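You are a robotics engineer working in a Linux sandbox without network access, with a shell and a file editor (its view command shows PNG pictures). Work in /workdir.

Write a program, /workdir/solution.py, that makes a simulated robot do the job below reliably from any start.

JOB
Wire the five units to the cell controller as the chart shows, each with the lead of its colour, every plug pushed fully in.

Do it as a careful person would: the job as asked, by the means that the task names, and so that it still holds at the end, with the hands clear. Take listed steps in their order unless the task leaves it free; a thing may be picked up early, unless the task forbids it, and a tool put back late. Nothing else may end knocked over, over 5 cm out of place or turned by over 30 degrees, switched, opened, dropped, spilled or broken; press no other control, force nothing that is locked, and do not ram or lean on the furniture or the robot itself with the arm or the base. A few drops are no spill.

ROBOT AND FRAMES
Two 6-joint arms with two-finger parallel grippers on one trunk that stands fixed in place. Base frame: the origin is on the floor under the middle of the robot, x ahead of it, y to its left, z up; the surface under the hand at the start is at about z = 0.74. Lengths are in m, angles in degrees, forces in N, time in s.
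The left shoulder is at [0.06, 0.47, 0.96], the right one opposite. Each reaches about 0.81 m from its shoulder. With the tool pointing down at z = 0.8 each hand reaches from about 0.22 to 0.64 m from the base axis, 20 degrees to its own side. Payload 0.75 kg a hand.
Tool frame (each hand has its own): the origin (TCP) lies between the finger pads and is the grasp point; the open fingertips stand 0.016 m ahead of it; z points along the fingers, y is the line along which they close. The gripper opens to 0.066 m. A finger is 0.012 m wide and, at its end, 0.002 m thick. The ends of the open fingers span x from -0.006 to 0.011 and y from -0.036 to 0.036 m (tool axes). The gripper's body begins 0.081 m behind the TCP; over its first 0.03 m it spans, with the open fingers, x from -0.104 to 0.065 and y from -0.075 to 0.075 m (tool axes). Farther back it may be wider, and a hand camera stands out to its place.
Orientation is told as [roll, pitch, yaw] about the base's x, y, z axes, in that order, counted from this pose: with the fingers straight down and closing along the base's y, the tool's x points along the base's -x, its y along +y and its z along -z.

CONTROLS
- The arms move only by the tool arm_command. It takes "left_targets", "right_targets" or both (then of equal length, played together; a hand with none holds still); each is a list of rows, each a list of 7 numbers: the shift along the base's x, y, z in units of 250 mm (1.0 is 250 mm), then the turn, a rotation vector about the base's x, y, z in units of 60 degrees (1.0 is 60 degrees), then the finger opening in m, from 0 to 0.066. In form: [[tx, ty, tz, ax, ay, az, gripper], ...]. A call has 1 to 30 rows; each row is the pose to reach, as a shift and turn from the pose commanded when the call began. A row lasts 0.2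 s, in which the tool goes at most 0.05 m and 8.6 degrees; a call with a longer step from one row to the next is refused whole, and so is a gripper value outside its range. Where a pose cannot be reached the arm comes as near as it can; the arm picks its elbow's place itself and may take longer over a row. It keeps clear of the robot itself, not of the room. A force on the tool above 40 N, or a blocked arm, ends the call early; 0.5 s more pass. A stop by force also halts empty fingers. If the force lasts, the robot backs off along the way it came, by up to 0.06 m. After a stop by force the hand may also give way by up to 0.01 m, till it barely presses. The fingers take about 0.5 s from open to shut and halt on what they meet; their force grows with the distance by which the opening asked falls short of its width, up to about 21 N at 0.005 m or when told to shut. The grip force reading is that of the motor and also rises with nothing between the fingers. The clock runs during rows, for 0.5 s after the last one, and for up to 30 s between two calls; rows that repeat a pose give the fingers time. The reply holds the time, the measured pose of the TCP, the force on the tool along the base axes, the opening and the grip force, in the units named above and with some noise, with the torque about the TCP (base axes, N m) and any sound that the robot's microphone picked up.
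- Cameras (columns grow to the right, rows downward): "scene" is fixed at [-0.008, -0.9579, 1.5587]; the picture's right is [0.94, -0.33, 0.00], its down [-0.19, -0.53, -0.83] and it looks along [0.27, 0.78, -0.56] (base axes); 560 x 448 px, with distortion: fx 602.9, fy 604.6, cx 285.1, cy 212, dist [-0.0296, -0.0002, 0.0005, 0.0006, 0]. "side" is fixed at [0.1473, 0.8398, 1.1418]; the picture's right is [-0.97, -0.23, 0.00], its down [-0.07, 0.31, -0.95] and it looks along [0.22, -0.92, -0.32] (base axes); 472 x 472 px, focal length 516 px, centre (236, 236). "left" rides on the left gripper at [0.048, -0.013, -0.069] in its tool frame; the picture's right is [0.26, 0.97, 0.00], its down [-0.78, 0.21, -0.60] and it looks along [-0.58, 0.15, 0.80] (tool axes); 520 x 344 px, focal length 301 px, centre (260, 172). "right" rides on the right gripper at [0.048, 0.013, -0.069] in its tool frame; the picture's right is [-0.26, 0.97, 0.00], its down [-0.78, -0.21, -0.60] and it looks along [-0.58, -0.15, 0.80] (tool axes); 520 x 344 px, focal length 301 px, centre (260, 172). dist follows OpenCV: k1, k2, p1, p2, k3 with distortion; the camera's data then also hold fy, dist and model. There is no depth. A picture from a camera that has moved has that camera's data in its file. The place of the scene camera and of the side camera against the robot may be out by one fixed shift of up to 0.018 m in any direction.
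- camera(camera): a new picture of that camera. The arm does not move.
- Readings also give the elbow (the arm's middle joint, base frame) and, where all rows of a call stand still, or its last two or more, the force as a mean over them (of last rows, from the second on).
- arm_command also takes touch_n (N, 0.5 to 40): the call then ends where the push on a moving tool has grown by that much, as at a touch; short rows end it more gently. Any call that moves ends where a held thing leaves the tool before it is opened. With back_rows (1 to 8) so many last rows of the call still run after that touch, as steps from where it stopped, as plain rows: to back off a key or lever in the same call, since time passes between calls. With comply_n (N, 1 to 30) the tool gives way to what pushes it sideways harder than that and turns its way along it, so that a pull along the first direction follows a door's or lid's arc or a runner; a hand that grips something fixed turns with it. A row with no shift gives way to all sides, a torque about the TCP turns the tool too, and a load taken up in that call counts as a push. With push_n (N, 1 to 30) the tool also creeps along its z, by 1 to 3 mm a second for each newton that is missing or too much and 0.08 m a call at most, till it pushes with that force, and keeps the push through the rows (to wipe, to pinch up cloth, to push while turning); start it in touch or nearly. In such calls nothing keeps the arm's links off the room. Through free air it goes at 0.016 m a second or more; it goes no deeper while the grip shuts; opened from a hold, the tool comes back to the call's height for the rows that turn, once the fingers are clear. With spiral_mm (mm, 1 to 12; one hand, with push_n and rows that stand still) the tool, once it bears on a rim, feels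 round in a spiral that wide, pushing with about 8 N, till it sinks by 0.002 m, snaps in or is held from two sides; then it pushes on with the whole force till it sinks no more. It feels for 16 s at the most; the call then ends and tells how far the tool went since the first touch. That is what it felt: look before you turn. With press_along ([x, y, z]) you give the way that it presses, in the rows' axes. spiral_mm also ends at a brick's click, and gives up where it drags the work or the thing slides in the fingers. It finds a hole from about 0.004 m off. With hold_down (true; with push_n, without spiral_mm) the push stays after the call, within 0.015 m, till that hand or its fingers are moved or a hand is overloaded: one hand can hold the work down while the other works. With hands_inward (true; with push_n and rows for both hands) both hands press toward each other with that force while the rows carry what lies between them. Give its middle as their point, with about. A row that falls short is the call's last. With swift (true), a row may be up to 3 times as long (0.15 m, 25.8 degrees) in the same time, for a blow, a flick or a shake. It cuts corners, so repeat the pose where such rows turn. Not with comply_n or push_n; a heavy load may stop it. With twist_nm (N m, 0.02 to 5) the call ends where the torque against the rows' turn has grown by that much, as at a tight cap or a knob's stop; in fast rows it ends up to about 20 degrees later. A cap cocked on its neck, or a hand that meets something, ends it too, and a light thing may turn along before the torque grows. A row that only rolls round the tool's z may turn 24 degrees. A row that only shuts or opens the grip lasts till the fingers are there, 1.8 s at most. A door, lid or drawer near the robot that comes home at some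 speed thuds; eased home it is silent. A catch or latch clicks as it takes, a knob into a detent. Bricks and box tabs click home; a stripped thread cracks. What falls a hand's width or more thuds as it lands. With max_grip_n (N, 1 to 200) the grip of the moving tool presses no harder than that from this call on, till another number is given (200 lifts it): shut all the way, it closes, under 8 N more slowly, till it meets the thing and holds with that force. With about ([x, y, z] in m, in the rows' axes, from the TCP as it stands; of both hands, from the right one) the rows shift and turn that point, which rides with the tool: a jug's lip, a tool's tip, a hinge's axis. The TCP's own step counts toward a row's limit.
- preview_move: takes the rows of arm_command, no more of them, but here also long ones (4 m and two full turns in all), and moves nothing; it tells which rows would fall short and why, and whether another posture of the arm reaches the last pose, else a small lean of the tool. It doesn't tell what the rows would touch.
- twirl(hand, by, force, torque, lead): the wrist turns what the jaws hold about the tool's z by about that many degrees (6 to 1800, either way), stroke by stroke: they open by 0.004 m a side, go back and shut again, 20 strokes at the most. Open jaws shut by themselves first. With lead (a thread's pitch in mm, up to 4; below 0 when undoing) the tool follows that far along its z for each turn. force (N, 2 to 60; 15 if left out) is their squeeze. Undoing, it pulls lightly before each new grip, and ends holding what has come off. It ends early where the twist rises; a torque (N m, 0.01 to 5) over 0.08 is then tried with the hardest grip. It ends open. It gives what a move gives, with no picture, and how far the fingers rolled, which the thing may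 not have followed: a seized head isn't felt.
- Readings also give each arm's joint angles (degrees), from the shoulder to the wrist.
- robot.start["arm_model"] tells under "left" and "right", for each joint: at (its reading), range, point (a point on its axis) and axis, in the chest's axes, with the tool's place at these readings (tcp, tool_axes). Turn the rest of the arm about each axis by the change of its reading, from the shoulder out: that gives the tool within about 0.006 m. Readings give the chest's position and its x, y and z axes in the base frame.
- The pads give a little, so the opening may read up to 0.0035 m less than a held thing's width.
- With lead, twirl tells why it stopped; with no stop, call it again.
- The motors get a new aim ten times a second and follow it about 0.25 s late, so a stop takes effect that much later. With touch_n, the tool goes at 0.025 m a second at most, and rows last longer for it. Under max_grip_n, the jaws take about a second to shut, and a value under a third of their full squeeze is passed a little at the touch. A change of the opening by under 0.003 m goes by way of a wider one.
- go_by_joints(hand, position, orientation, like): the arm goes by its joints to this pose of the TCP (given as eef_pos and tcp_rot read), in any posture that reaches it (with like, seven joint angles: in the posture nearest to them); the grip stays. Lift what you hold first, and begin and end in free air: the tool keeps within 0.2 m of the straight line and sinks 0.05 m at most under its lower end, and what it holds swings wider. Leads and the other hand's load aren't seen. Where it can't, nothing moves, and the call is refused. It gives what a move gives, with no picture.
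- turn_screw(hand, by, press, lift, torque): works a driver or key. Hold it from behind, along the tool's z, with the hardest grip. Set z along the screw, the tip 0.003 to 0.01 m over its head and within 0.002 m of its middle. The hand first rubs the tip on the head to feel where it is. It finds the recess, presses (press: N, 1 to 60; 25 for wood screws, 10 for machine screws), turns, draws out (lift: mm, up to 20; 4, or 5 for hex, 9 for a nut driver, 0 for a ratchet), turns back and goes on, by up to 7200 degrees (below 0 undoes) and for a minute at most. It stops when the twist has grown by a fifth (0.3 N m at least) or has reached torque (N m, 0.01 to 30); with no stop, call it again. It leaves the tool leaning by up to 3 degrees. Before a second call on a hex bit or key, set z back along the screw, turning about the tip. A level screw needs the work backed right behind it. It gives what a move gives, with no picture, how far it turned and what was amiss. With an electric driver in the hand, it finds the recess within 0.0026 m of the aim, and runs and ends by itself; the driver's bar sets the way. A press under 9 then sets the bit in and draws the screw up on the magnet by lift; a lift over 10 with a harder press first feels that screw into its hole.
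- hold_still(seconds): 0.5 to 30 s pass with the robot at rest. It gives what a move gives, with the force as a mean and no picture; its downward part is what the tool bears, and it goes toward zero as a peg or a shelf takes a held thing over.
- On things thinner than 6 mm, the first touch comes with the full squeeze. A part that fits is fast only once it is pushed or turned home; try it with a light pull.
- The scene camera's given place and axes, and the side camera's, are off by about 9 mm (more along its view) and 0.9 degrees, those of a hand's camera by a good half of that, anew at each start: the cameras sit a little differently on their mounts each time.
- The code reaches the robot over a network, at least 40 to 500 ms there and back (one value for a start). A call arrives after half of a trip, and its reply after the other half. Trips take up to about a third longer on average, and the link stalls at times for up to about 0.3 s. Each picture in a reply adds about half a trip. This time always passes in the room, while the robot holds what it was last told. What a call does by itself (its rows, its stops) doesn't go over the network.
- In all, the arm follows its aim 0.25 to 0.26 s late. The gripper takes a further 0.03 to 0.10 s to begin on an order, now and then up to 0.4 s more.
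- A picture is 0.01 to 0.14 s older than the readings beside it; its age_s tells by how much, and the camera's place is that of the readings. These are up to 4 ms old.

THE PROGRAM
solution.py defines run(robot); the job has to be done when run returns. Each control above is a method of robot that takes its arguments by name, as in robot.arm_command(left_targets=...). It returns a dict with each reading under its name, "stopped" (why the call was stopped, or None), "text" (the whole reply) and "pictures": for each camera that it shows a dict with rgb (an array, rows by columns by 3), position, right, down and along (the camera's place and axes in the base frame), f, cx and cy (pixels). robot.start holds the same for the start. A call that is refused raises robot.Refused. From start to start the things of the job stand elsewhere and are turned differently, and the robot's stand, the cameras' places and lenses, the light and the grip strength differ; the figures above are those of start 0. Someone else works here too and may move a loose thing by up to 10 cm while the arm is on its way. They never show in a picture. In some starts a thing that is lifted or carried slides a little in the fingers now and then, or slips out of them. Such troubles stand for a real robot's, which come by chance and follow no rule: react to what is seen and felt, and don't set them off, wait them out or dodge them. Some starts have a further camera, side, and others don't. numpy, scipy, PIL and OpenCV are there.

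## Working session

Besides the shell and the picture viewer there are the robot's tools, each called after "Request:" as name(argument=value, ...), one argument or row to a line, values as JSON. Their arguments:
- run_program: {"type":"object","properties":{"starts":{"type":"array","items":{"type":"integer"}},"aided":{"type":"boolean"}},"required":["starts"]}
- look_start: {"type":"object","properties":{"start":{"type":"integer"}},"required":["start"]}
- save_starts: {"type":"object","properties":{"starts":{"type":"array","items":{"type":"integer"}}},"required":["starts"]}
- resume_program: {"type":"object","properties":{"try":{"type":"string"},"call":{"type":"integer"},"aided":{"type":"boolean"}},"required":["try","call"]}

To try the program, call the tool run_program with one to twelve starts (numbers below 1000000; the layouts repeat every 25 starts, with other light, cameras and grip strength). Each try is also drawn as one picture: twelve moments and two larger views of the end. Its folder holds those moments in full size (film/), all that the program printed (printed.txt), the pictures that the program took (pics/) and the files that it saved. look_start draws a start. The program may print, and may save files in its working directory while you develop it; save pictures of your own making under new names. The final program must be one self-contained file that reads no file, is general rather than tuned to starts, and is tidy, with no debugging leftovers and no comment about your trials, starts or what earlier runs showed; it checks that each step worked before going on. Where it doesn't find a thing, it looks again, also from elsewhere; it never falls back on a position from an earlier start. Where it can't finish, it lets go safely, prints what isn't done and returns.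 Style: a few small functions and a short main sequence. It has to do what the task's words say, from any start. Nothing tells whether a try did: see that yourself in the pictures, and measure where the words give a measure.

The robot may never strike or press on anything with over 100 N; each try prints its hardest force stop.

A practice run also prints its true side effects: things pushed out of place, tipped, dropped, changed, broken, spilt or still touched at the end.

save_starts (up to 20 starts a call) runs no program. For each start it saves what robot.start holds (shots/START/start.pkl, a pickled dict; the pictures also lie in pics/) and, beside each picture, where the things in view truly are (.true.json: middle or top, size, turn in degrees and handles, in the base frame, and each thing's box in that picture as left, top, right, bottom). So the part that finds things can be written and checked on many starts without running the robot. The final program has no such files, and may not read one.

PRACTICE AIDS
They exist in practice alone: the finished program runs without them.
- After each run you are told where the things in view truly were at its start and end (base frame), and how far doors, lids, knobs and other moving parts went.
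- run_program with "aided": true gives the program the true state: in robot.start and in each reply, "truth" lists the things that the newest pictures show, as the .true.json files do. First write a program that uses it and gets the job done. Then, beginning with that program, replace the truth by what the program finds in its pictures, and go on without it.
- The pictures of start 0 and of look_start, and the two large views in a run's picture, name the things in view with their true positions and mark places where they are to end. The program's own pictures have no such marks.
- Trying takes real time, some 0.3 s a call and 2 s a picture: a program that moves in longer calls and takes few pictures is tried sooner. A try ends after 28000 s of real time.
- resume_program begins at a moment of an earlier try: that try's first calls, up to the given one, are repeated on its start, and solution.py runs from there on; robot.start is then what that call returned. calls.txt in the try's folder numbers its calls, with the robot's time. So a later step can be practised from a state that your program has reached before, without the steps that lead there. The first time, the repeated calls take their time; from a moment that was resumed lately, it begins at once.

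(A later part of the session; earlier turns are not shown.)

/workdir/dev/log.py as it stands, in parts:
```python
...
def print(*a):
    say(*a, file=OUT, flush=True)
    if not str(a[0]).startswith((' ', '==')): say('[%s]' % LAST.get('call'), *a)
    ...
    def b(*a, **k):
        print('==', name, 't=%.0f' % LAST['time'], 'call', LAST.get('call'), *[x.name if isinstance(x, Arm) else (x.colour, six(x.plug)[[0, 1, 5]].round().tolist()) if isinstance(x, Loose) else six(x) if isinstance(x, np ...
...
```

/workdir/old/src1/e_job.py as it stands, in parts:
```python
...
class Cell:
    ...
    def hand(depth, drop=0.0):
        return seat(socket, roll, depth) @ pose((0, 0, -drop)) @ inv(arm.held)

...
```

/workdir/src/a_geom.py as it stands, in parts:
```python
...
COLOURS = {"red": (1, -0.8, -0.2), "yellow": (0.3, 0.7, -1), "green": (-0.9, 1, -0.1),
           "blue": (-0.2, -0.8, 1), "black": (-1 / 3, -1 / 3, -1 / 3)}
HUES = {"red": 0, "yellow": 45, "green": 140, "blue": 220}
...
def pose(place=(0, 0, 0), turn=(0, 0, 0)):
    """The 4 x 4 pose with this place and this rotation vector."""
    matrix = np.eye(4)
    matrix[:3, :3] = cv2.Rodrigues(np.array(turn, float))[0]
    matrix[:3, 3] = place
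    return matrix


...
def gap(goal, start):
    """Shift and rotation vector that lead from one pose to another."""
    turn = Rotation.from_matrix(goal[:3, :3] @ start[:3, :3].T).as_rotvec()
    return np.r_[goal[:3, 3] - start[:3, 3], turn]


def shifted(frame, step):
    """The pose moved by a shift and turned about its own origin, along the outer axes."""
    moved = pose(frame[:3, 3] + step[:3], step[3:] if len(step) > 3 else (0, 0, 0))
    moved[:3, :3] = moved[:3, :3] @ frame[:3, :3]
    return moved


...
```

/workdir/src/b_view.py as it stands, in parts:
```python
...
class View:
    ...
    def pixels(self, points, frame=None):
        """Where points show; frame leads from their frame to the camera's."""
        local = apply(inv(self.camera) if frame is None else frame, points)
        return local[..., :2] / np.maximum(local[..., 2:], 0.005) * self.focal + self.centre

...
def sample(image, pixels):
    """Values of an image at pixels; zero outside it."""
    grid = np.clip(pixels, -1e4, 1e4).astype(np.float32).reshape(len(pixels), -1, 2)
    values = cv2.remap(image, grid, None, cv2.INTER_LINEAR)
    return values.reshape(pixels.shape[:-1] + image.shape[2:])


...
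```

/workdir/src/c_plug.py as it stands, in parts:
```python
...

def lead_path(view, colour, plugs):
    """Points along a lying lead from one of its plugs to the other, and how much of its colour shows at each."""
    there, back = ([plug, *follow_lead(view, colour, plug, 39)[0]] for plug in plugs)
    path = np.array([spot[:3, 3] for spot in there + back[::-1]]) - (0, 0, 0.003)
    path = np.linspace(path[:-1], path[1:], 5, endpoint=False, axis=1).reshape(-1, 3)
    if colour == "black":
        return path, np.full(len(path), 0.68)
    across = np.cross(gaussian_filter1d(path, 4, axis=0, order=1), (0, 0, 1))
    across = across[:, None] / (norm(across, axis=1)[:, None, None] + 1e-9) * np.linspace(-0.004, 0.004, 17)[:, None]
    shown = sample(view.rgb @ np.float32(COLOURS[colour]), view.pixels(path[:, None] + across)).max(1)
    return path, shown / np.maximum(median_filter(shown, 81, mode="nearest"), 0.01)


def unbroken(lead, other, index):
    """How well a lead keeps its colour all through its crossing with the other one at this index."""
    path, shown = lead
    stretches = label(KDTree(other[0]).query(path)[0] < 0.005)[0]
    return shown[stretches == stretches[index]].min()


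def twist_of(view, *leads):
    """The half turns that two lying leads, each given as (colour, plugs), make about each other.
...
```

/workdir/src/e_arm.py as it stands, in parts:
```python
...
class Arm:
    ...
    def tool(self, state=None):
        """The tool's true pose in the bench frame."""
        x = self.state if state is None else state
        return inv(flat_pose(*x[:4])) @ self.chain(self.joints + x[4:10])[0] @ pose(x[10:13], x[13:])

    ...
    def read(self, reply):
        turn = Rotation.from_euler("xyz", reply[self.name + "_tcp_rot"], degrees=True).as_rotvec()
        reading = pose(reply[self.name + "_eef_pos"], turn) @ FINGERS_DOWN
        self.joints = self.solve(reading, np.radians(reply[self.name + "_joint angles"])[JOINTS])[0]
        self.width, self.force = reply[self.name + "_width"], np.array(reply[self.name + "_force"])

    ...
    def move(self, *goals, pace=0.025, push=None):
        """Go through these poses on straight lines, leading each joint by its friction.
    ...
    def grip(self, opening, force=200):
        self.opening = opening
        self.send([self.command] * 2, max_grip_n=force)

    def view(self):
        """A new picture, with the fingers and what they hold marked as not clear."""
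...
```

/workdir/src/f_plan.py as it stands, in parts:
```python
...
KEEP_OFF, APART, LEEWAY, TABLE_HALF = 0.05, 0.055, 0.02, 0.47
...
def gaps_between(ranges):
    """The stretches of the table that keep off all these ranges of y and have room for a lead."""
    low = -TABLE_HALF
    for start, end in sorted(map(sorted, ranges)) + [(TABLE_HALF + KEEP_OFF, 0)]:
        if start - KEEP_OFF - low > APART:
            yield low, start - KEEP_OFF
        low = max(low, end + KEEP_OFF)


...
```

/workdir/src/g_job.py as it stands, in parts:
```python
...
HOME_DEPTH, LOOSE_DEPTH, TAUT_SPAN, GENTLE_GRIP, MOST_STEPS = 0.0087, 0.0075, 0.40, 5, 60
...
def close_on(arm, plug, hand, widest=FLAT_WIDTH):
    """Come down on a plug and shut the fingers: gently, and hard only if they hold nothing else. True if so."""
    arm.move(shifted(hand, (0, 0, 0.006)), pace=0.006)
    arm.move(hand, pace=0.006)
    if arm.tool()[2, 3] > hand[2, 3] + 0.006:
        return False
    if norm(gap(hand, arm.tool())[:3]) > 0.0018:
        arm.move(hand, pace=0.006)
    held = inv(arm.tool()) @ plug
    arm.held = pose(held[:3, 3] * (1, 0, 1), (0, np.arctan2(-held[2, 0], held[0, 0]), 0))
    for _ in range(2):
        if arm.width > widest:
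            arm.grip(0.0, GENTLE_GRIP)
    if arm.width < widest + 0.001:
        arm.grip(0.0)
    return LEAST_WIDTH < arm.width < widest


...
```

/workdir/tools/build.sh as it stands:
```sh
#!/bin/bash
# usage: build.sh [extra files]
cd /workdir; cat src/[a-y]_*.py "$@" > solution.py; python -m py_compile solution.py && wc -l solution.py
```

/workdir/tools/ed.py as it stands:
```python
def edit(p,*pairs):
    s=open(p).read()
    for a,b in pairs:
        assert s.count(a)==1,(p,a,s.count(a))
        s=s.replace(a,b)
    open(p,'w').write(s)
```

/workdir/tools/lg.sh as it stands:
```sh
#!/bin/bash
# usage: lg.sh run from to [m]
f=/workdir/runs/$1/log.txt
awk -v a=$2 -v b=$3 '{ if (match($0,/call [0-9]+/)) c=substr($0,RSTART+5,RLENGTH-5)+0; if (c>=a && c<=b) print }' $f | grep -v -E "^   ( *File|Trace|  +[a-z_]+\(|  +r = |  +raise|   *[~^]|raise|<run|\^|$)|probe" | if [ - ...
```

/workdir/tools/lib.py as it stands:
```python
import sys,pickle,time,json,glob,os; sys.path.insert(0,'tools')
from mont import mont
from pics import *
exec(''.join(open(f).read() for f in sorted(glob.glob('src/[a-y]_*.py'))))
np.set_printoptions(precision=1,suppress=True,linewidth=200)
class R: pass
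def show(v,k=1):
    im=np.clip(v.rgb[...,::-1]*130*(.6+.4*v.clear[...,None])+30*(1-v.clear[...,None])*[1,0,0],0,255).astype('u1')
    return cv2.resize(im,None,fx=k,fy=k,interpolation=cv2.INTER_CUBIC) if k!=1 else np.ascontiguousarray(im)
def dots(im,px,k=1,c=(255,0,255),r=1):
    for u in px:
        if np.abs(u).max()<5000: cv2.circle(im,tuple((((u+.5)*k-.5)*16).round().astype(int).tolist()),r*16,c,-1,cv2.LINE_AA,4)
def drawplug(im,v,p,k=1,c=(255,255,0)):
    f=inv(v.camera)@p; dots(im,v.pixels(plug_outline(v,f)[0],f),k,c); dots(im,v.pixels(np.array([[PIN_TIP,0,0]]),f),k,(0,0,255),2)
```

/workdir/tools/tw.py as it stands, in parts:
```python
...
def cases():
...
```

```bash
cd /workdir && tools/lg.sh 025_start243 490 530 m | cut -c1-200 | grep -v '^   [A-Z ]' | head -80
```

```text
 look 134 l call 490 seen 1 corr [-0.4 -0.5  0.3 -0.1  0.   0.1] w 65.8
== pick t=810 call 490 left ('blue', [-164.0, 365.0, 55.0]) 24 0
 look 135 l call 492 seen 0 corr [0. 0. 0. 0. 0. 0.] w 31.7
   lying blue [-163.3  364.9    7.7   -0.6    0.3   54.5] tip [-149.3  384.5    7.4] 0.89 d [ 0.7 -0.7  0.2 -0.4  0.5 -0.1]
 look 136 l call 496 seen 0 corr [0. 0. 0. 0. 0. 0.] w 32.0
   lying blue [-163.8  364.5    8.1   -2.    -0.6   53.8] tip [-149.6  383.9    7.9] 0.90 d [-0.6  0.2  0.6 -1.9  0.4 -0.8]
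Trying again: the blue plug could not be gripped
   [1, 3] + SOCKETS[socket]) / 2 if stop is None else stop)
== recover t=836 call 504
== next_job t=836 call 504
 look 137 l call 506 seen 1 corr [ 0.2  0.4 -0.4  0.  -0.  -0.2] w 65.7
   survey blue (-166 366 57) 0.71 (-94 409 44) 0.75
== job DOOR 0.016965978818074556 loose blu(-94 409 44) blu(-166 366 57)
== put_aside t=840 call 506 ('blue', [-166.0, 366.0, 57.0]) DOOR 1
 look 138 l call 508 seen 3 corr [-0.7 -0.3 -0.2  0.  -0.   0.2] w 65.7
== pick t=845 call 508 left ('blue', [-166.0, 366.0, 57.0]) 24 1
 look 139 l call 510 seen 0 corr [0. 0. 0. 0. 0. 0.] w 31.5
   lying blue [-166.4  366.5    7.6   -0.7    0.4   56.7] tip [-153.3  386.6    7.3] 0.88 d [-0.1  0.3  0.1 -0.4  0.7 -0.3]
 look 140 l call 514 seen 0 corr [0. 0. 0. 0. 0. 0.] w 32.0
   lying blue [-166.5  366.1    7.8   -1.9   -0.3   56.3] tip [-153.2  386.1    7.6] 0.90 d [-0.4 -0.1  0.3 -1.8  0.6 -0.4]
STOP stopped in row 3 (left hand): the force on the tool passed its limit at 42 N (the readings are from after the stop); the commanded pose is now the measured one
STOP stopped in row 2 (left hand): the force on the tool passed its limit at 47 N (the readings are from after the stop); the commanded pose is now the measured one
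Trying again: the blue plug could not be gripped
   [1, 3] + SOCKETS[socket]) / 2 if stop is None else stop)
== recover t=866 call 522
== next_job t=866 call 522
 look 141 l call 524 seen 1 corr [ 0.2  0.5  0.2  0.   0.  -0.1] w 66.0
   survey blue (-164 367 58) 0.75 (-94 408 44) 0.79
== job DOOR 0.016965978818074556 loose blu(-94 408 44) blu(-164 367 58)
== put_aside t=870 call 524 ('blue', [-164.0, 367.0, 59.0]) DOOR 1
 look 142 l call 526 seen 1 corr [-0.4 -0.5  0.3 -0.   0.   0.1] w 66.0
== pick t=875 call 526 left ('blue', [-164.0, 367.0, 59.0]) 24 2
 look 143 l call 528 seen 0 corr [0. 0. 0. 0. 0. 0.] w 32.0
   lying blue [-164.9  368.6    7.5   -0.7    0.1   58.3] tip [-152.3  389.1    7.4] 0.91 d [ 1.1  1.2  0.  -0.6  0.4 -0.4]
```

```bash
cd /workdir && awk '/look 136 l/,/Trying/' runs/025_start243/log.txt | cut -c1-160; awk '/look 140 l/,/Trying/' runs/025_start243/log.txt | cut -c1-160;  awk '/look 143 l/,/set_down/' runs/025_start243/log.txt | cut -c1-160; grep -B9 'could not be gripped' runs/025_start249/log.txt | grep -E 'grip|lying' | cut -c1-150; cat tools/sl.py | head -30
```

```text
 look 136 l call 496 seen 0 corr [0. 0. 0. 0. 0. 0.] w 32.0
   lying blue [-163.8  364.5    8.1   -2.    -0.6   53.8] tip [-149.6  383.9    7.9] 0.90 d [-0.6  0.2  0.6 -1.9  0.4 -0.8]
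     move l   [-0.3 -0.8 -1.7 -0.1  0.1  0.2] q [138. -51.  33. 128.] F [-6.5  3.3  6.9]
     move l   [ 1.7 -1.2  0.3 -0.4 -0.5 -0.3] q [138. -54.  32. 130.] F [ 2.5 -5.4  9.8]
     move l   [ 0.6 -1.   0.3 -0.2  0.  -0.1] q [138. -53.  33. 129.] F [-6.   4.3  6.7]
     grip 0.0 5 w 17.0
     grip 0.0 5 w 17.0
     move l  0 [-0.  -0.  -0.1 -0.   0.   0. ] q [138. -53.  33. 129.] F [-0.5 -0.7 -0.6]
     grip 0.032  w 31.7
     move l   [ 3.2  0.9  2.7  0.1 -0.4  0.1] q [138. -44.  39. 123.] F [ 0.6  1.6 -8.8]
Trying again: the blue plug could not be gripped
 look 140 l call 514 seen 0 corr [0. 0. 0. 0. 0. 0.] w 32.0
   lying blue [-166.5  366.1    7.8   -1.9   -0.3   56.3] tip [-153.2  386.1    7.6] 0.90 d [-0.4 -0.1  0.3 -1.8  0.6 -0.4]
     move l   [-0.5  0.5 -1.2 -0.1 -0.4  0.3] q [138. -48.  35. 127.] F [-8.4  5.1  4.5]
     move l   [ 2.8  1.   3.2 -0.2 -0.6  0. ] q [138. -48.  36. 125.] F [-1.7 -0.6 -7.9]
     grip 0.0175  w 17.1
     move l   [ 2.6  0.   5.2  0.1 -0.8 -0.5] q [138. -50.  35. 127.] F [-0.5 -0.5 22.4]
STOP stopped in row 3 (left hand): the force on the tool passed its limit at 42 N (the readings are from after the stop); the commanded pose is now the measured
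     move l STOPPED  [ 3.6 -0.8 11.1  0.4 -1.1 -0.8] q [138. -51.  35. 128.] F [-2.1 -1.5  5.5]
STOP stopped in row 2 (left hand): the force on the tool passed its limit at 47 N (the readings are from after the stop); the commanded pose is now the measured
     move l STOPPED 0 [ 1.4 -0.  -0.  -0.6 -0.2  0.2] q [138. -51.  35. 128.] F [-3.6  0.8  4.5]
     grip 0.032  w 32.3
     move l   [ -3.2   3.2 -14.9  -0.5   1.5   1.2] q [138. -42.  38. 124.] F [-2.3  3.2 -8.6]
Trying again: the blue plug could not be gripped
 look 143 l call 528 seen 0 corr [0. 0. 0. 0. 0. 0.] w 32.0
   lying blue [-164.9  368.6    7.5   -0.7    0.1   58.3] tip [-152.3  389.1    7.4] 0.91 d [ 1.1  1.2  0.  -0.6  0.4 -0.4]
     grip 0.001  w 0.0
     move l   [ 1.  -0.5 -0.4 -0.3 -0.1 -0.3] q [137. -45.  37. 123.] F [ 3.4 -3.1  4.6]
     grip 0.032  w 32.1
 look 144 l call 532 seen 0 corr [0. 0. 0. 0. 0. 0.] w 32.1
   lying blue [-165.   367.8    7.9   -1.9   -0.6   57.6] tip [-152.1  388.1    7.8] 0.89 d [-0.8 -0.4  0.4 -1.9  0.4 -0.7]
     move l   [-1.7  0.4  0.1  0.1  0.1  0.1] q [138. -48.  35. 127.] F [ 4.  -1.6  4.4]
     move l   [-1.5  1.4  0.4 -0.   0.4 -0. ] q [137. -49.  34. 128.] F [-6.4  2.9  5.9]
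     move l   [-0.4  1.5  0.5 -0.1  0.   0.1] q [137. -50.  34. 129.] F [-6.7  5.4  5. ]
     grip 0.0 5 w 14.5
     grip 0.0  w 13.7
     move l   [ 0.8 -3.4  2.1 -0.3 -0.7  0.2] q [137. -41.  40. 122.] F [-1.6  3.2 -8.8]
 look 145 l call 539 seen 0 corr [0. 0. 0. 0. 0. 0.] w 13.7
   held blue [-172.4  351.1   46.    -2.9    0.    58.9] tip [-160.   371.6   45.4] 0.72 d [ 0.8  0.2  1.6 -1.6  1.4  1. ]
== draw_out t=896 call 539 left blue 1
     move l   [ 1.2 -0.8 -3.8 -0.1  0.6  0. ] q [104. -11.  83.  20.] F [-4.9  0.  -9.6]
== set_down t=900 call 540 left blue [-170.     3.     7.5    0.     0.     0. ]
   lying blue [-199.9  299.7    8.1   -0.5    0.5   44.4] tip [-182.8  316.5    7.8] 0.87 d [-0.1 -0.3  0.6 -0.3  0.6 -0.1]
     grip 0.0 5 w 28.6
     grip 0.0 5 w 28.6
     grip 0.032  w 31.8
Trying again: the blue plug could not be gripped
       raise Trouble(f"the {item.colour} plug could not be gripped")
   <run_path>.Trouble: the blue plug could not be gripped
   lying yellow [-133.4 -167.     7.9    0.8    0.1  -52. ] tip [-118.7 -186.     7.8] 0.89 d [-3.7 -3.5  0.2  0.6  0.4  1.7]
     grip 0.0 5 w 17.0
     grip 0.0 5 w 17.0
     grip 0.032  w 31.7
Trying again: the yellow plug could not be gripped
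       raise Trouble(f"the {item.colour} plug could not be gripped")
   <run_path>.Trouble: the yellow plug could not be gripped
   lying green [ -29.2 -230.8    7.3   -0.2    0.6  -26.7] tip [  -7.8 -241.6    7.1] 0.80 d [-0.2 -0.5 -0.2 -0.3  0.5 -0.6]
     grip 0.0 5 w 17.5
     grip 0.0 5 w 17.1
     grip 0.032  w 31.5
Trying again: the green plug could not be gripped
       raise Trouble(f"the {item.colour} plug could not be gripped")
   <run_path>.Trouble: the green plug could not be gripped
   lying yellow [-187.    98.6    8.    -0.2    0.5    6.1] tip [-163.1  101.2    7.8] 0.85 d [ 0.  -0.1  0.5 -0.1  0.5 -0.1]
     grip 0.0 5 w 17.3
     grip 0.0 5 w 17.1
     grip 0.032  w 31.5
Trying again: the yellow plug could not be gripped
       raise Trouble(f"the {item.colour} plug could not be gripped")
   <run_path>.Trouble: the yellow plug could not be gripped
# usage: sl.py run  n1 n2 a-b ... [-c] (crop) 
exec(open('tools/lib.py').read())
def loadlog(run):
    log=pickle.load(open(run+'/log.pkl','rb')); log['run']=run; return log
def view_of(log,n):
    e=log['views'][n]; fs=sorted(glob.glob(f"{log['run']}/pics/*_{e['arm']}.png"),key=lambda f:int(os.path.basename(f).split('_')[0])); f=[fs[-1-sum(x['arm']==e['arm'] for x in log['views'][n+1:])]]
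    v=View(dict(rgb=cv2.imread(f[0])[...,::-1],f=e['focal'],cx=e['centre'][0]+.5,cy=e['centre'][1]+.5),e['white']); v.camera=e['camera']; v.seen=e['seen']; v.n=n
    hide_fingers(v,e['mount'],e['width']); return v,e
if __name__=='__main__':
    run=glob.glob('runs/'+sys.argv[1]+'*')[0] if not os.path.isdir('runs/'+sys.argv[1]) else 'runs/'+sys.argv[1]
    log=loadlog(run); ns=[]; crop='-c' in sys.argv; raw='-r' in sys.argv
    for a in sys.argv[2:]:
        if a[0]!='-': p=a.split('-'); ns+=list(range(int(p[0]),min(int(p[-1])+1,len(log['views']))))
    ims=[]
    for n in ns:
        v,e=view_of(log,n); k=2 if crop else 1
        v.clear[:]=1; im=show(v,k)
        if not raw:
            m=equipment_marks(list(SOCKETS),v.camera[:3,3])[0][:,:3]; dots(im,v.pixels(m[::2]),k)
            for c,p,f,*_ in e["plugs"]: drawplug(im,v,p,k)
        ims.append(im[:480,360:680] if crop else im)
    mont(ims,'view/a.png',min(len(ims),6 if crop else 3),1,ns)
```

```bash
cd /workdir && grep -B22 'could not be gripped$' runs/025_start249/log.txt | grep -E '^ look' | cut -c1-60; python tools/sl.py 025_start243 136 140 144 -r; cp view/a.png view/b.png
```

```text
 look 40 l call 119 seen 4 corr [-0.1  0.2  0.4  0.1 -0.1 -0
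 look 41 l call 121 seen 2 corr [ 0.1  0.1  0.2 -0.   0.   0
 look 42 l call 123 seen 0 corr [0. 0. 0. 0. 0. 0.] w 32.0
 look 43 l call 127 seen 0 corr [0. 0. 0. 0. 0. 0.] w 32.0
 look 86 r call 293 seen 5 corr [-0.2 -0.1  0.1  0.  -0.  -0
 look 87 r call 295 seen 1 corr [-0.6  0.3  0.6  0.2 -0.  -0
 look 88 r call 299 seen 1 corr [-0.4  0.2  0.5  0.1 -0.   0
 look 104 r call 367 seen 3 corr [-0.3  0.3 -0.2 -0.   0.1  
 look 105 r call 369 seen 0 corr [0. 0. 0. 0. 0. 0.] w 32.1
 look 106 r call 373 seen 0 corr [0. 0. 0. 0. 0. 0.] w 31.9
 look 143 l call 524 seen 3 corr [-0.2 -0.6  0.2 -0.   0.  -
 look 144 l call 526 seen 1 corr [ 0.1 -0.   0.5 -0.1  0.2  
 look 145 l call 530 seen 0 corr [0. 0. 0. 0. 0. 0.] w 32.0
```

```bash
cd /workdir && python tools/sl.py 025_start249 43 88 106 145 -r; python -c "
import cv2,numpy as np
a=cv2.imread('view/a.png');b=cv2.imread('view/b.png');print(a.shape,b.shape);cv2.imwrite('view/a.png',np.vstack([a,b]))"
```

```text
(688, 1560, 3) (344, 1560, 3)
```

View /workdir/view/a.png

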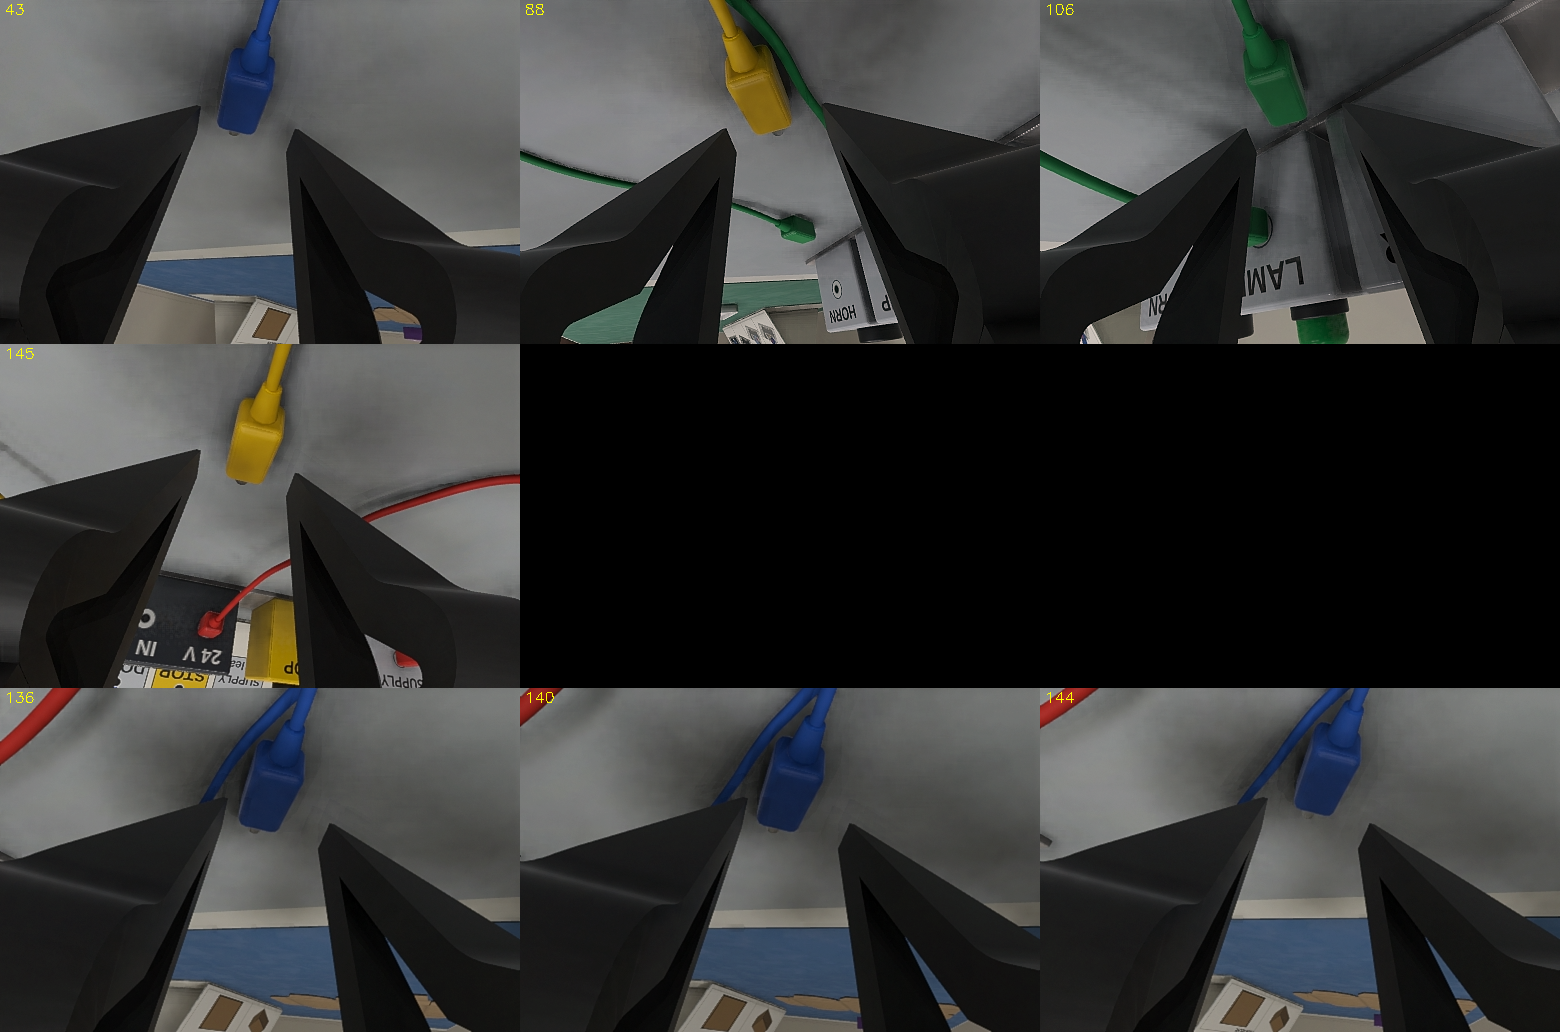

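```bash
cd /workdir && python - <<'E'
import glob,re,collections
for f in sorted(glob.glob('runs/02[45]*/log.txt')):
    L=[l.strip() for l in open(f)]
    out=[];first=[]
    for i,l in enumerate(L):
        if l.startswith('grip 0.0 5') and not L[i-1].startswith('grip 0.0 5'):
            ws=[]
            for j in range(i,i+3):
                if L[j].startswith('grip 0.0 '): ws.append(L[j].split()[-1])
            if float(ws[0])>15.8: out.append('>'.join(ws))
            else: first.append(tuple(map(float,ws)))
    import numpy as np
    print(f[5:17],np.median([x for x in first if len(x)==2],0),len(first),out)
E
```

```text
024_start204 [14.6 13.8] 18 ['22.1>22.1']
024_start208 [14.55 14.  ] 16 ['17.3>17.3']
024_start209 [14.6 13.9] 15 ['17.1>17.1']
024_start210 [14.55 13.9 ] 18 ['18.4>18.5']
024_start215 [14.6 13.8] 17 []
024_start217 [14.6 13.9] 17 ['20.6>20.6']
024_start218 [14.6 13.9] 20 []
024_start219 [14.6 13.9] 15 []
024_start220 [14.7 13.8] 13 []
024_start221 [14.65 13.9 ] 14 []
024_start222 [14.6 13.9] 57 ['16.0>14.5']
024_start224 [14.6 13.8] 21 ['30.1>30.1', '17.9>17.9', '18.7>18.7', '31.5>31.5', '16.9>16.9', '16.9>16.9', '17.0>17.0', '17.1>17.1', '17.7>17.7', '22.2>21.8']
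025_start229 [14.6 13.9] 21 []
025_start243 [14.5 13.9] 18 ['17.0>17.0']
025_start247 [14.7 13.9] 20 []
025_start249 [14.65 13.95] 18 ['28.6>28.6', '17.0>17.0', '17.5>17.1', '17.3>17.1']
```

```bash
cd /workdir && cat tools/tw4.py; python tools/sl.py 025_start229 17 -r; python -c "
import cv2
a=cv2.imread('view/a.png');cv2.imwrite('view/a.png',cv2.resize(a,None,fx=2.5,fy=2.5,interpolation=cv2.INTER_CUBIC))"
```

```text
exec(open('tools/tw.py').read().rsplit('if __name__',1)[0])
from collections import defaultdict
T=defaultdict(list)
for name,t,v,leads in cases():
    if min(len(l[1]) for l in leads)<2: print('skip',name); continue
    r=twist_of(v,*leads); L=[len(follow_lead(v,c,p,39)[0]) for c,ps in leads for p in ps]
    T[int(name[4:])%25,leads[0][0][:3],leads[1][0][:3]].append('%s:%d>%d%s'%(name[1:],t,r,'' if min(L)==39 else L))
for k in sorted(T): print(k,*T[k])
```

View /workdir/view/a.png

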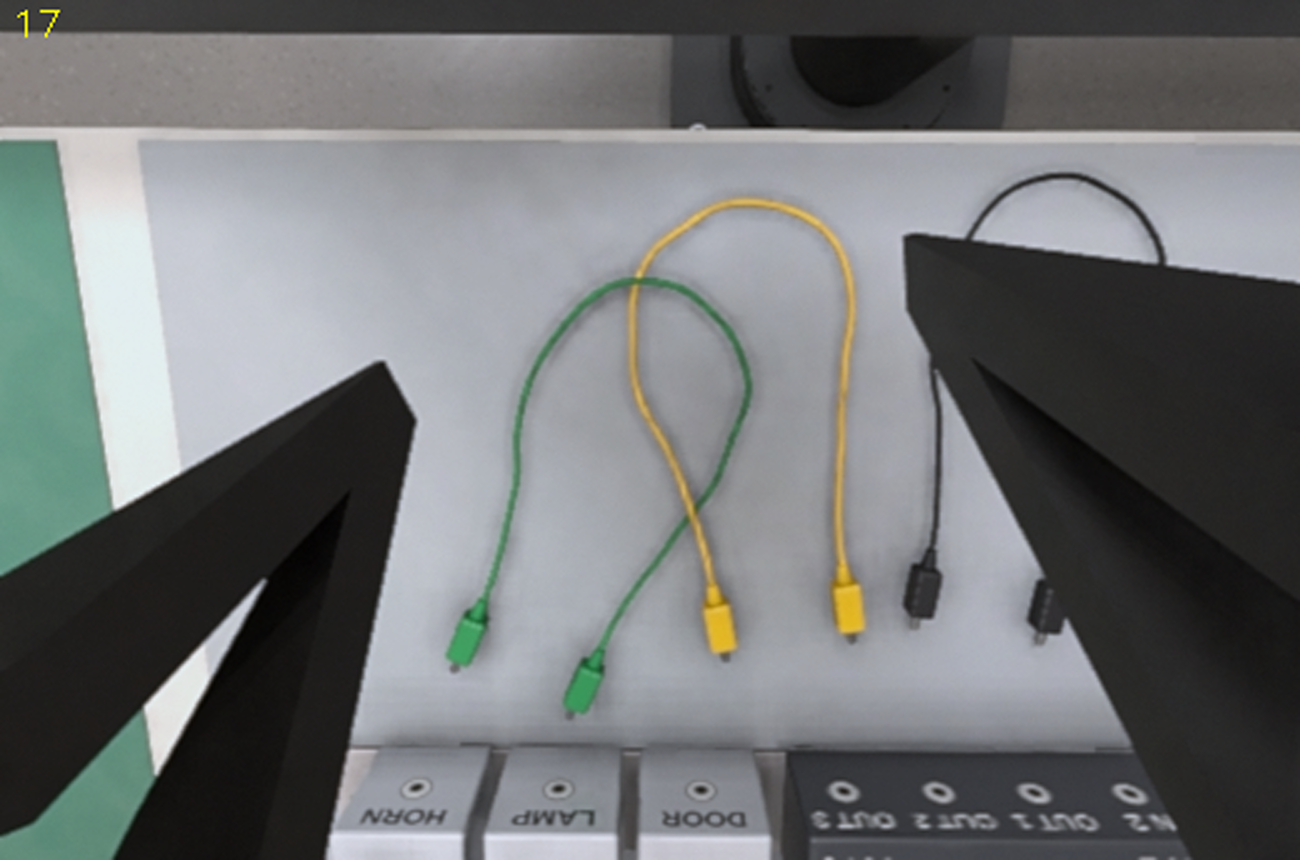

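```bash
cd /workdir && cat tools/tw.py | head -30; cat > /tmp/t.py <<'E'
exec(open('tools/tw.py').read().rsplit('if __name__',1)[0])
from collections import defaultdict
def crossings(view,leads):
    one, other = (lead_path(view, *lead) for lead in leads); out=[]
    for i, j in zip(*np.nonzero(norm(one[0][:-1, None] - other[0][:-1], axis=2) < 0.005)):
        (a, b), (c, d) = one[0][i:i + 2], other[0][j:j + 2]
        turn = np.cross(b - a, d - c)[2]
        shares = np.cross(c - a, [d - c, b - a])[:, 2] / (turn + 1e-15)
        if shares.min() >= 0 and shares.max() < 1:
            out.append('%+d(%d,%d) %.2f/%.2f'%(np.sign(turn),a[0]*1000,a[1]*1000,unbroken(one, other, i), unbroken(other, one, j)))
    return out
for name,t,v,leads in cases():
    if min(len(l[1]) for l in leads)<2: continue
    c=crossings(v,leads)
    if c and (int(name[4:])%25==4 or name[:3]=='025'): print(name,t,twist_of(v,*leads),leads[0][0],leads[1][0],c)
E
python /tmp/t.py
```

```text
exec(open('tools/sl.py').read().split("if __name__")[0])
import re
def cases():
    for f in sorted(glob.glob('runs/0[12]*/log.txt')):
        L=[l for l in open(f) if l.lower().lstrip().startswith('twist')]
        if not L: continue
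        try: log=loadlog(f[:-8])
        except Exception: continue
        for l in L:
            m=re.match(r"\s*\w+ (\S+) (\d+) \['(\w+)', '(\w+)'\]",l)
            if not m: continue
            n=int(m[2]); leads=[]
            for c,k in ((m[3],0),(m[4],-1)):
                ps=[]
                for e in log['views'][:n]:
                    for p in e['plugs']:
                        if p[0]==c and p[3]=='survey':
                            same=[q for q in ps if norm(q[1][:3,3]-p[1][:3,3])<.02]
                            if not any(q[2]>p[2] for q in same): ps=[q for q in ps if not any(q is s for s in same)]+[p]
                ps=sorted(sorted(ps,key=lambda p:-p[2])[:2],key=lambda p:p[1][1,3]); leads.append((c,[p[1] for p in (ps if k==0 else ps[::-1])]))
            yield f[5:-8].replace('start',''),float(m[1]),view_of(log,n)[0],leads
if __name__=='__main__':
    D=[]
    for name,t,v,leads in cases():
        paths=[np.array([spot[:3, 3] for spot in (plug, *follow_lead(v, colour, plug, 74)[0])]) - (0, 0, 0.003) for colour, plug in leads]
        D.append(dict(name=name,t=t,n=v.n,leads=leads,paths=paths))
    pickle.dump(D,open('/tmp/tw.pkl','wb')); print(len(D))
    from collections import defaultdict
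    T=defaultdict(list)
    for d in D: T[int(d['name'][4:])%25,d['leads'][0][0][:3],d['leads'][1][0][:3]].append('%d(%d,%d)'%(d['t'],*map(len,d['paths'])))
020_129 -2.0 -2.0 blue red ['-1(-125,193) 1.03/0.03', '+1(-275,156) -0.02/0.95']
020_129 -2.0 -2.0 yellow green ['-1(-141,-204) 0.93/-0.26', '+1(-261,-234) 0.49/0.91']
021_129 -2.0 -2.0 blue red ['-1(-126,193) 1.04/0.03', '+1(-275,156) -0.03/0.96']
021_129 -2.0 -2.0 yellow green ['-1(-141,-205) 0.89/-0.24', '+1(-261,-234) 0.53/0.89']
022_154 -1.0 -2.0 blue red ['-1(-126,192) 1.02/0.02', '+1(-275,155) -0.01/0.97']
022_154 -2.0 -2.0 yellow green ['-1(-139,-205) 0.93/-0.27', '+1(-261,-234) 0.49/0.85']
023_179 -1.0 -2.0 blue red ['-1(-125,193) 1.02/0.06', '+1(-275,155) -0.01/1.00']
023_179 -2.0 -2.0 yellow green ['-1(-138,-204) 0.92/-0.19', '+1(-261,-234) 0.57/0.78']
024_204 -2.0 -2.0 blue red ['-1(-126,193) 0.96/0.03', '+1(-275,156) 0.00/0.97']
024_204 -2.0 -2.0 yellow green ['-1(-140,-205) 0.93/-0.20', '+1(-260,-234) 0.46/0.85']
025_229 -2.0 -2.0 blue red ['-1(-125,193) 0.98/-0.02', '+1(-275,156) -0.01/0.96']
025_229 0.0 0.0 yellow green ['-1(-141,-204) 0.93/-0.33', '+1(-261,-234) 0.65/0.63']
025_243 -2.0 -2.0 blue red ['-1(-106,196) 0.99/-0.15', '+1(-244,202) -0.07/1.03']
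025_243 -1.0 -1.0 black yellow ['+1(-243,-88) 0.68/1.07']
025_247 -2.0 -2.0 blue red ['-1(-175,224) 1.00/-0.09', '+1(-257,146) -0.05/1.00']
025_249 -2.0 -2.0 blue red ['-1(-178,227) 0.97/-0.09', '+1(-244,152) -0.13/1.00', '-1(-320,222) 0.84/-0.12', '+1(-236,264) 1.00/-0.17']
025_249 0.0 0.0 black yellow ['-1(-133,-86) 0.68/1.00', '+1(-230,-5) 0.68/1.06']
025_249 1.0 1.0 yellow green ['+1(-205,-133) 1.00/-0.13']
```

```bash
cd /workdir && python - <<'E'
exec(open('tools/ed.py').read())
edit('src/c_plug.py',
('''def lead_path(view, colour, plugs):
    """Points along a lying lead from one of its plugs to the other, and how much of its colour shows at each."""
''','''def lead_path(view, colour, plugs, other):
    """Points along a lying lead, and how much of its colour shows at each, by a measure blind to the other colour."""
'''),
('''    shown = sample(view.rgb @ np.float32(COLOURS[colour]), view.pixels(path[:, None] + across)).max(1)
''','''    blind = HUES.get(other, HUES[colour] + 90)
    weights = np.sin(np.radians(np.array([0, 120, 240]) - blind)) * np.sin(np.radians(HUES[colour] - blind))
    shown = sample(view.rgb @ np.float32(weights), view.pixels(path[:, None] + across)).max(1)
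'''),
('''    one, other = (lead_path(view, *lead) for lead in leads)
''','''    one, other = (lead_path(view, *lead, mate[0]) for lead, mate in permutations(leads))
'''))
E
cat > /tmp/t.py <<'E'
exec(open('tools/tw.py').read().rsplit('if __name__',1)[0])
from collections import defaultdict
def crossings(view,leads):
    one, other = (lead_path(view, *lead, mate[0]) for lead, mate in permutations(leads)); out=[]
    for i, j in zip(*np.nonzero(norm(one[0][:-1, None] - other[0][:-1], axis=2) < 0.005)):
        (a, b), (c, d) = one[0][i:i + 2], other[0][j:j + 2]
        turn = np.cross(b - a, d - c)[2]
        shares = np.cross(c - a, [d - c, b - a])[:, 2] / (turn + 1e-15)
        if shares.min() >= 0 and shares.max() < 1:
            out.append((unbroken(one, other, i), unbroken(other, one, j)))
    return out
T=defaultdict(list); M=defaultdict(list)
for name,t,v,leads in cases():
    if min(len(l[1]) for l in leads)<2: continue
    c=crossings(v,leads); k=leads[0][0][:3],leads[1][0][:3]
    if c: T[(int(name[4:])%25,*k)].append('%d'%twist_of(v,*leads)); M[k]+=[(round(abs(a-b),2),round(a,2),round(b,2),name) for a,b in c]
for k in sorted(T): print(k,*T[k])
for k in M: print(k,len(M[k]),[tuple(map(float,m[:3]))+m[3:] for m in sorted(M[k])[:6]])
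E
python /tmp/t.py
```

```text
(0, 'bla', 'yel') -2
(1, 'bla', 'yel') 1
(1, 'red', 'bla') 0
(2, 'blu', 'red') 2 2 2 2
(2, 'red', 'bla') 2 2 2 2
(3, 'blu', 'red') 0 0
(4, 'blu', 'red') -2 -2 -2 -2 -2 -2
(4, 'yel', 'gre') -2 -2 -2 -2 -2 -2
(5, 'red', 'bla') 0
(5, 'yel', 'gre') 0
(6, 'red', 'bla') 0
(7, 'red', 'bla') 0
(8, 'yel', 'gre') 0 0 0
(9, 'bla', 'yel') 0 0
(9, 'blu', 'red') -2 -2
(10, 'blu', 'red') 0 -1
(11, 'blu', 'red') -1
(12, 'bla', 'yel') 2 2
(13, 'bla', 'yel') 0 0 0
(13, 'blu', 'red') 2 2 2
(14, 'bla', 'yel') 0 0
(15, 'red', 'bla') -2 -2
(15, 'yel', 'gre') 0 0
(16, 'red', 'bla') 0
(17, 'bla', 'yel') 1 1
(17, 'blu', 'red') 2 2
(18, 'bla', 'yel') -1 -1
(18, 'blu', 'red') -2 -2 -2
(19, 'bla', 'yel') 2
(20, 'blu', 'red') 0
(20, 'yel', 'gre') 0
(21, 'yel', 'gre') 0
(22, 'blu', 'red') -2 -2
(23, 'blu', 'red') 0 0
(24, 'bla', 'yel') 0 0 0 0 0
(24, 'blu', 'red') -2 -2 -2 -2 -2
(24, 'yel', 'gre') 1 1 1 1 1
('blu', 'red') 78 [(0.23000000417232513, 0.9399999976158142, 0.7099999785423279, '020_149'), (0.3100000023841858, 0.9599999785423279, 0.6499999761581421, '022_153'), (0.3199999928474426, 1.0, 0.6800000071525574, '021_149'), (0.3199999928474426, 1.0299999713897705, 0.7099999785423279, '023_184'), (0.33000001311302185, 0.7799999713897705, 0.44999998807907104, '022_152'), (0.3499999940395355, 0.9599999785423279, 0.6100000143051147, '024_204')]
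('red', 'bla') 22 [(0.23, 0.9100000262260437, 0.68, '022_151'), (0.26, 0.41999998688697815, 0.68, '023_190'), (0.27, 0.949999988079071, 0.68, '021_127'), (0.3, 0.9800000190734863, 0.68, '023_177'), (0.3, 0.9800000190734863, 0.68, '023_182'), (0.31, 0.3700000047683716, 0.68, '024_215')]
('yel', 'gre') 33 [(0.30000001192092896, 0.4699999988079071, 0.7799999713897705, '025_229'), (0.38999998569488525, 0.3700000047683716, 0.7599999904632568, '024_221'), (0.44999998807907104, 0.44999998807907104, 0.8999999761581421, '024_221'), (0.5, 0.4000000059604645, 0.8999999761581421, '023_179'), (0.6000000238418579, 0.7200000286102295, 0.11999999731779099, '020_133'), (0.6000000238418579, 0.7200000286102295, 0.11999999731779099, '020_133')]
('bla', 'yel') 41 [(0.06, 0.68, 0.6200000047683716, '022_151'), (0.13, 0.68, 0.550000011920929, '023_184'), (0.17, 0.68, 0.5099999904632568, '023_175'), (0.19, 0.68, 0.49000000953674316, '023_187'), (0.2, 0.68, 0.47999998927116394, '022_162'), (0.22, 0.68, 0.8999999761581421, '020_138')]
```

```bash
cd /workdir && python - <<'E'
exec(open('tools/ed.py').read())
edit('src/f_plan.py',
('''        if start - KEEP_OFF - low > APART:
''','''        if start - KEEP_OFF - low > APART - LEEWAY / 2:
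'''))
edit('src/g_job.py',
('''    arm.move(shifted(hand, (0, 0, 0.006)), pace=0.006)
    arm.move(hand, pace=0.006)
    if arm.tool()[2, 3] > hand[2, 3] + 0.006:
        return False
    if norm(gap(hand, arm.tool())[:3]) > 0.0018:
        arm.move(hand, pace=0.006)
    held = inv(arm.tool()) @ plug
    arm.held = pose(held[:3, 3] * (1, 0, 1), (0, np.arctan2(-held[2, 0], held[0, 0]), 0))
    for _ in range(2):
        if arm.width > widest:
            arm.grip(0.0, GENTLE_GRIP)
    if arm.width < widest + 0.001:
        arm.grip(0.0)
''','''    for above, blocked_at in ((0.006, 0.0105), (0, 0.006)):
        arm.move(shifted(hand, (0, 0, above)), pace=0.006)
        if arm.tool()[2, 3] > hand[2, 3] + blocked_at:
            return False
    if norm(gap(hand, arm.tool())[:3]) > 0.0018:
        arm.move(hand, pace=0.006)
    arm.grip(0.0, GENTLE_GRIP)
    if arm.width > widest:
        # The fingertips may be rubbing on the table.
        arm.move(shifted(arm.tool(), (0, 0, 0.002)), pace=0.006)
        arm.grip(0.0, 1.5 * GENTLE_GRIP)
    held = inv(arm.tool()) @ plug
    arm.held = pose(held[:3, 3] * (1, 0, 1), (0, np.arctan2(-held[2, 0], held[0, 0]), 0))
    if arm.width < widest + 0.001:
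        arm.grip(0.0)
'''))
E
tools/build.sh; python tools/pl.py | grep -v '^[0-9]' | cat -n
```

```text
1777 solution.py
     1	      IN1@425 DOOR@370 24V SUPPLY STOP@135 IN2@65 OUT3 LAMP HORN@-80 OUT1 IN2 STOP HORN DOOR@19 IN1 DOOR
     2	      IN1@425 DOOR@370 24V SUPPLY STOP IN2@63 LAMP OUT3 HORN@-80 OUT1 IN2 HORN DOOR@5 IN1 DOOR
     3	      IN1@425 DOOR@370 24V SUPPLY HORN@-80 OUT1 STOP@80 IN2 STOP OUT3 LAMP HORN DOOR@19 IN1 DOOR
     4	      IN1@425 DOOR@370 24V SUPPLY OUT3 LAMP STOP IN2@73 HORN@-80 OUT1 HORN IN2 DOOR@19 IN1 DOOR
     5	      IN1@425 DOOR@370 24V SUPPLY STOP@80 IN2 STOP OUT3 LAMP OUT1 HORN DOOR@19 IN1 DOOR
     6	      IN1@425 DOOR@370 SUPPLY 24V STOP@80 IN2 STOP OUT3 LAMP OUT1 HORN DOOR@19 IN1 DOOR
     7	      IN1@425 DOOR@370 24V SUPPLY OUT3 LAMP STOP IN2@71 HORN@-80 OUT1 HORN IN2 DOOR@5 IN1 DOOR
     8	      IN1@425 DOOR@370 24V SUPPLY HORN@-80 OUT1 STOP@80 IN2 STOP OUT3 LAMP HORN DOOR@19 IN1 DOOR
     9	      OUT1@77 IN1@425 DOOR@370 24V SUPPLY STOP IN2@127 LAMP OUT3 HORN@-80 OUT1 HORN IN2 DOOR@5 IN1 DOOR
    10	      IN1@425 DOOR@370 SUPPLY 24V STOP@114 IN2@59 OUT3 LAMP HORN OUT1 IN2 STOP DOOR@5 IN1 DOOR
    11	      IN1@425 DOOR@370 24V SUPPLY HORN@-80 OUT1 STOP@80 IN2 STOP LAMP OUT3 HORN DOOR@19 IN1 DOOR
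    12	      IN1@425 DOOR@370 24V SUPPLY HORN@-80 OUT1 STOP@80 IN2 STOP LAMP OUT3 HORN DOOR@26 IN1 DOOR
    13	      IN1@425 DOOR@370 SUPPLY 24V HORN@-80 OUT1 STOP@62 IN2 STOP OUT3 LAMP HORN DOOR@17 IN1 DOOR
    14	      IN1@425 DOOR@370 24V SUPPLY STOP@79 IN2 STOP HORN@-73 OUT3 LAMP OUT1 HORN DOOR@19 IN1 DOOR
    15	      IN1@425 DOOR@370 SUPPLY 24V HORN@-80 OUT1 STOP@80 IN2 STOP OUT3 LAMP HORN DOOR@19 IN1 DOOR
    16	      OUT1@75 IN1@425 DOOR@370 24V SUPPLY STOP@180 IN2@125 LAMP OUT3 HORN@-80 OUT1 HORN STOP IN2 DOOR@27 IN1 DOOR
    17	      IN1@425 DOOR@370 24V SUPPLY STOP@111 IN2@56 STOP IN2@95 LAMP OUT3 HORN@-80 OUT1 IN2 HORN DOOR@19 IN1 DOOR
    18	      IN1@425 DOOR@370 24V SUPPLY STOP@134 IN2@79 LAMP OUT3 HORN@-80 OUT1 IN2 STOP HORN DOOR@5 IN1 DOOR
    19	      IN1@425 DOOR@370 SUPPLY 24V STOP IN2@58 OUT3 LAMP HORN@-80 OUT1 IN2 HORN DOOR@13 IN1 DOOR
    20	      IN1@425 DOOR@370 24V SUPPLY STOP@80 IN2 STOP OUT3 LAMP OUT1 HORN DOOR@19 IN1 DOOR
    21	      IN1@425 DOOR@370 24V SUPPLY STOP@113 IN2@58 LAMP OUT3 HORN@-80 OUT1 IN2 STOP HORN DOOR@19 IN1 DOOR
    22	      IN1@425 DOOR@370 SUPPLY 24V STOP@116 IN2@61 STOP IN2@82 OUT3 LAMP HORN@-80 OUT1 IN2 HORN DOOR@19 IN1 DOOR
    23	      IN1@425 DOOR@370 SUPPLY 24V STOP@158 IN2@103 OUT3 LAMP HORN@-80 OUT1 STOP IN2 HORN DOOR@19 IN1 DOOR
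    24	      HORN@-64 OUT1@-9 IN1@425 DOOR@370 24V SUPPLY STOP@96 IN2@41 OUT3 LAMP OUT1 HORN IN2 STOP DOOR@19 IN1 DOOR
    25	      IN1@425 DOOR@370 24V SUPPLY STOP@113 IN2@54 LAMP OUT3 HORN OUT1 IN2 STOP DOOR@9 IN1 DOOR
```

```bash
cd /workdir && tools/build.sh dev/log.py; mkdir -p old/v26 && cp src/*.py old/v26/
```

```text
1864 solution.py
```

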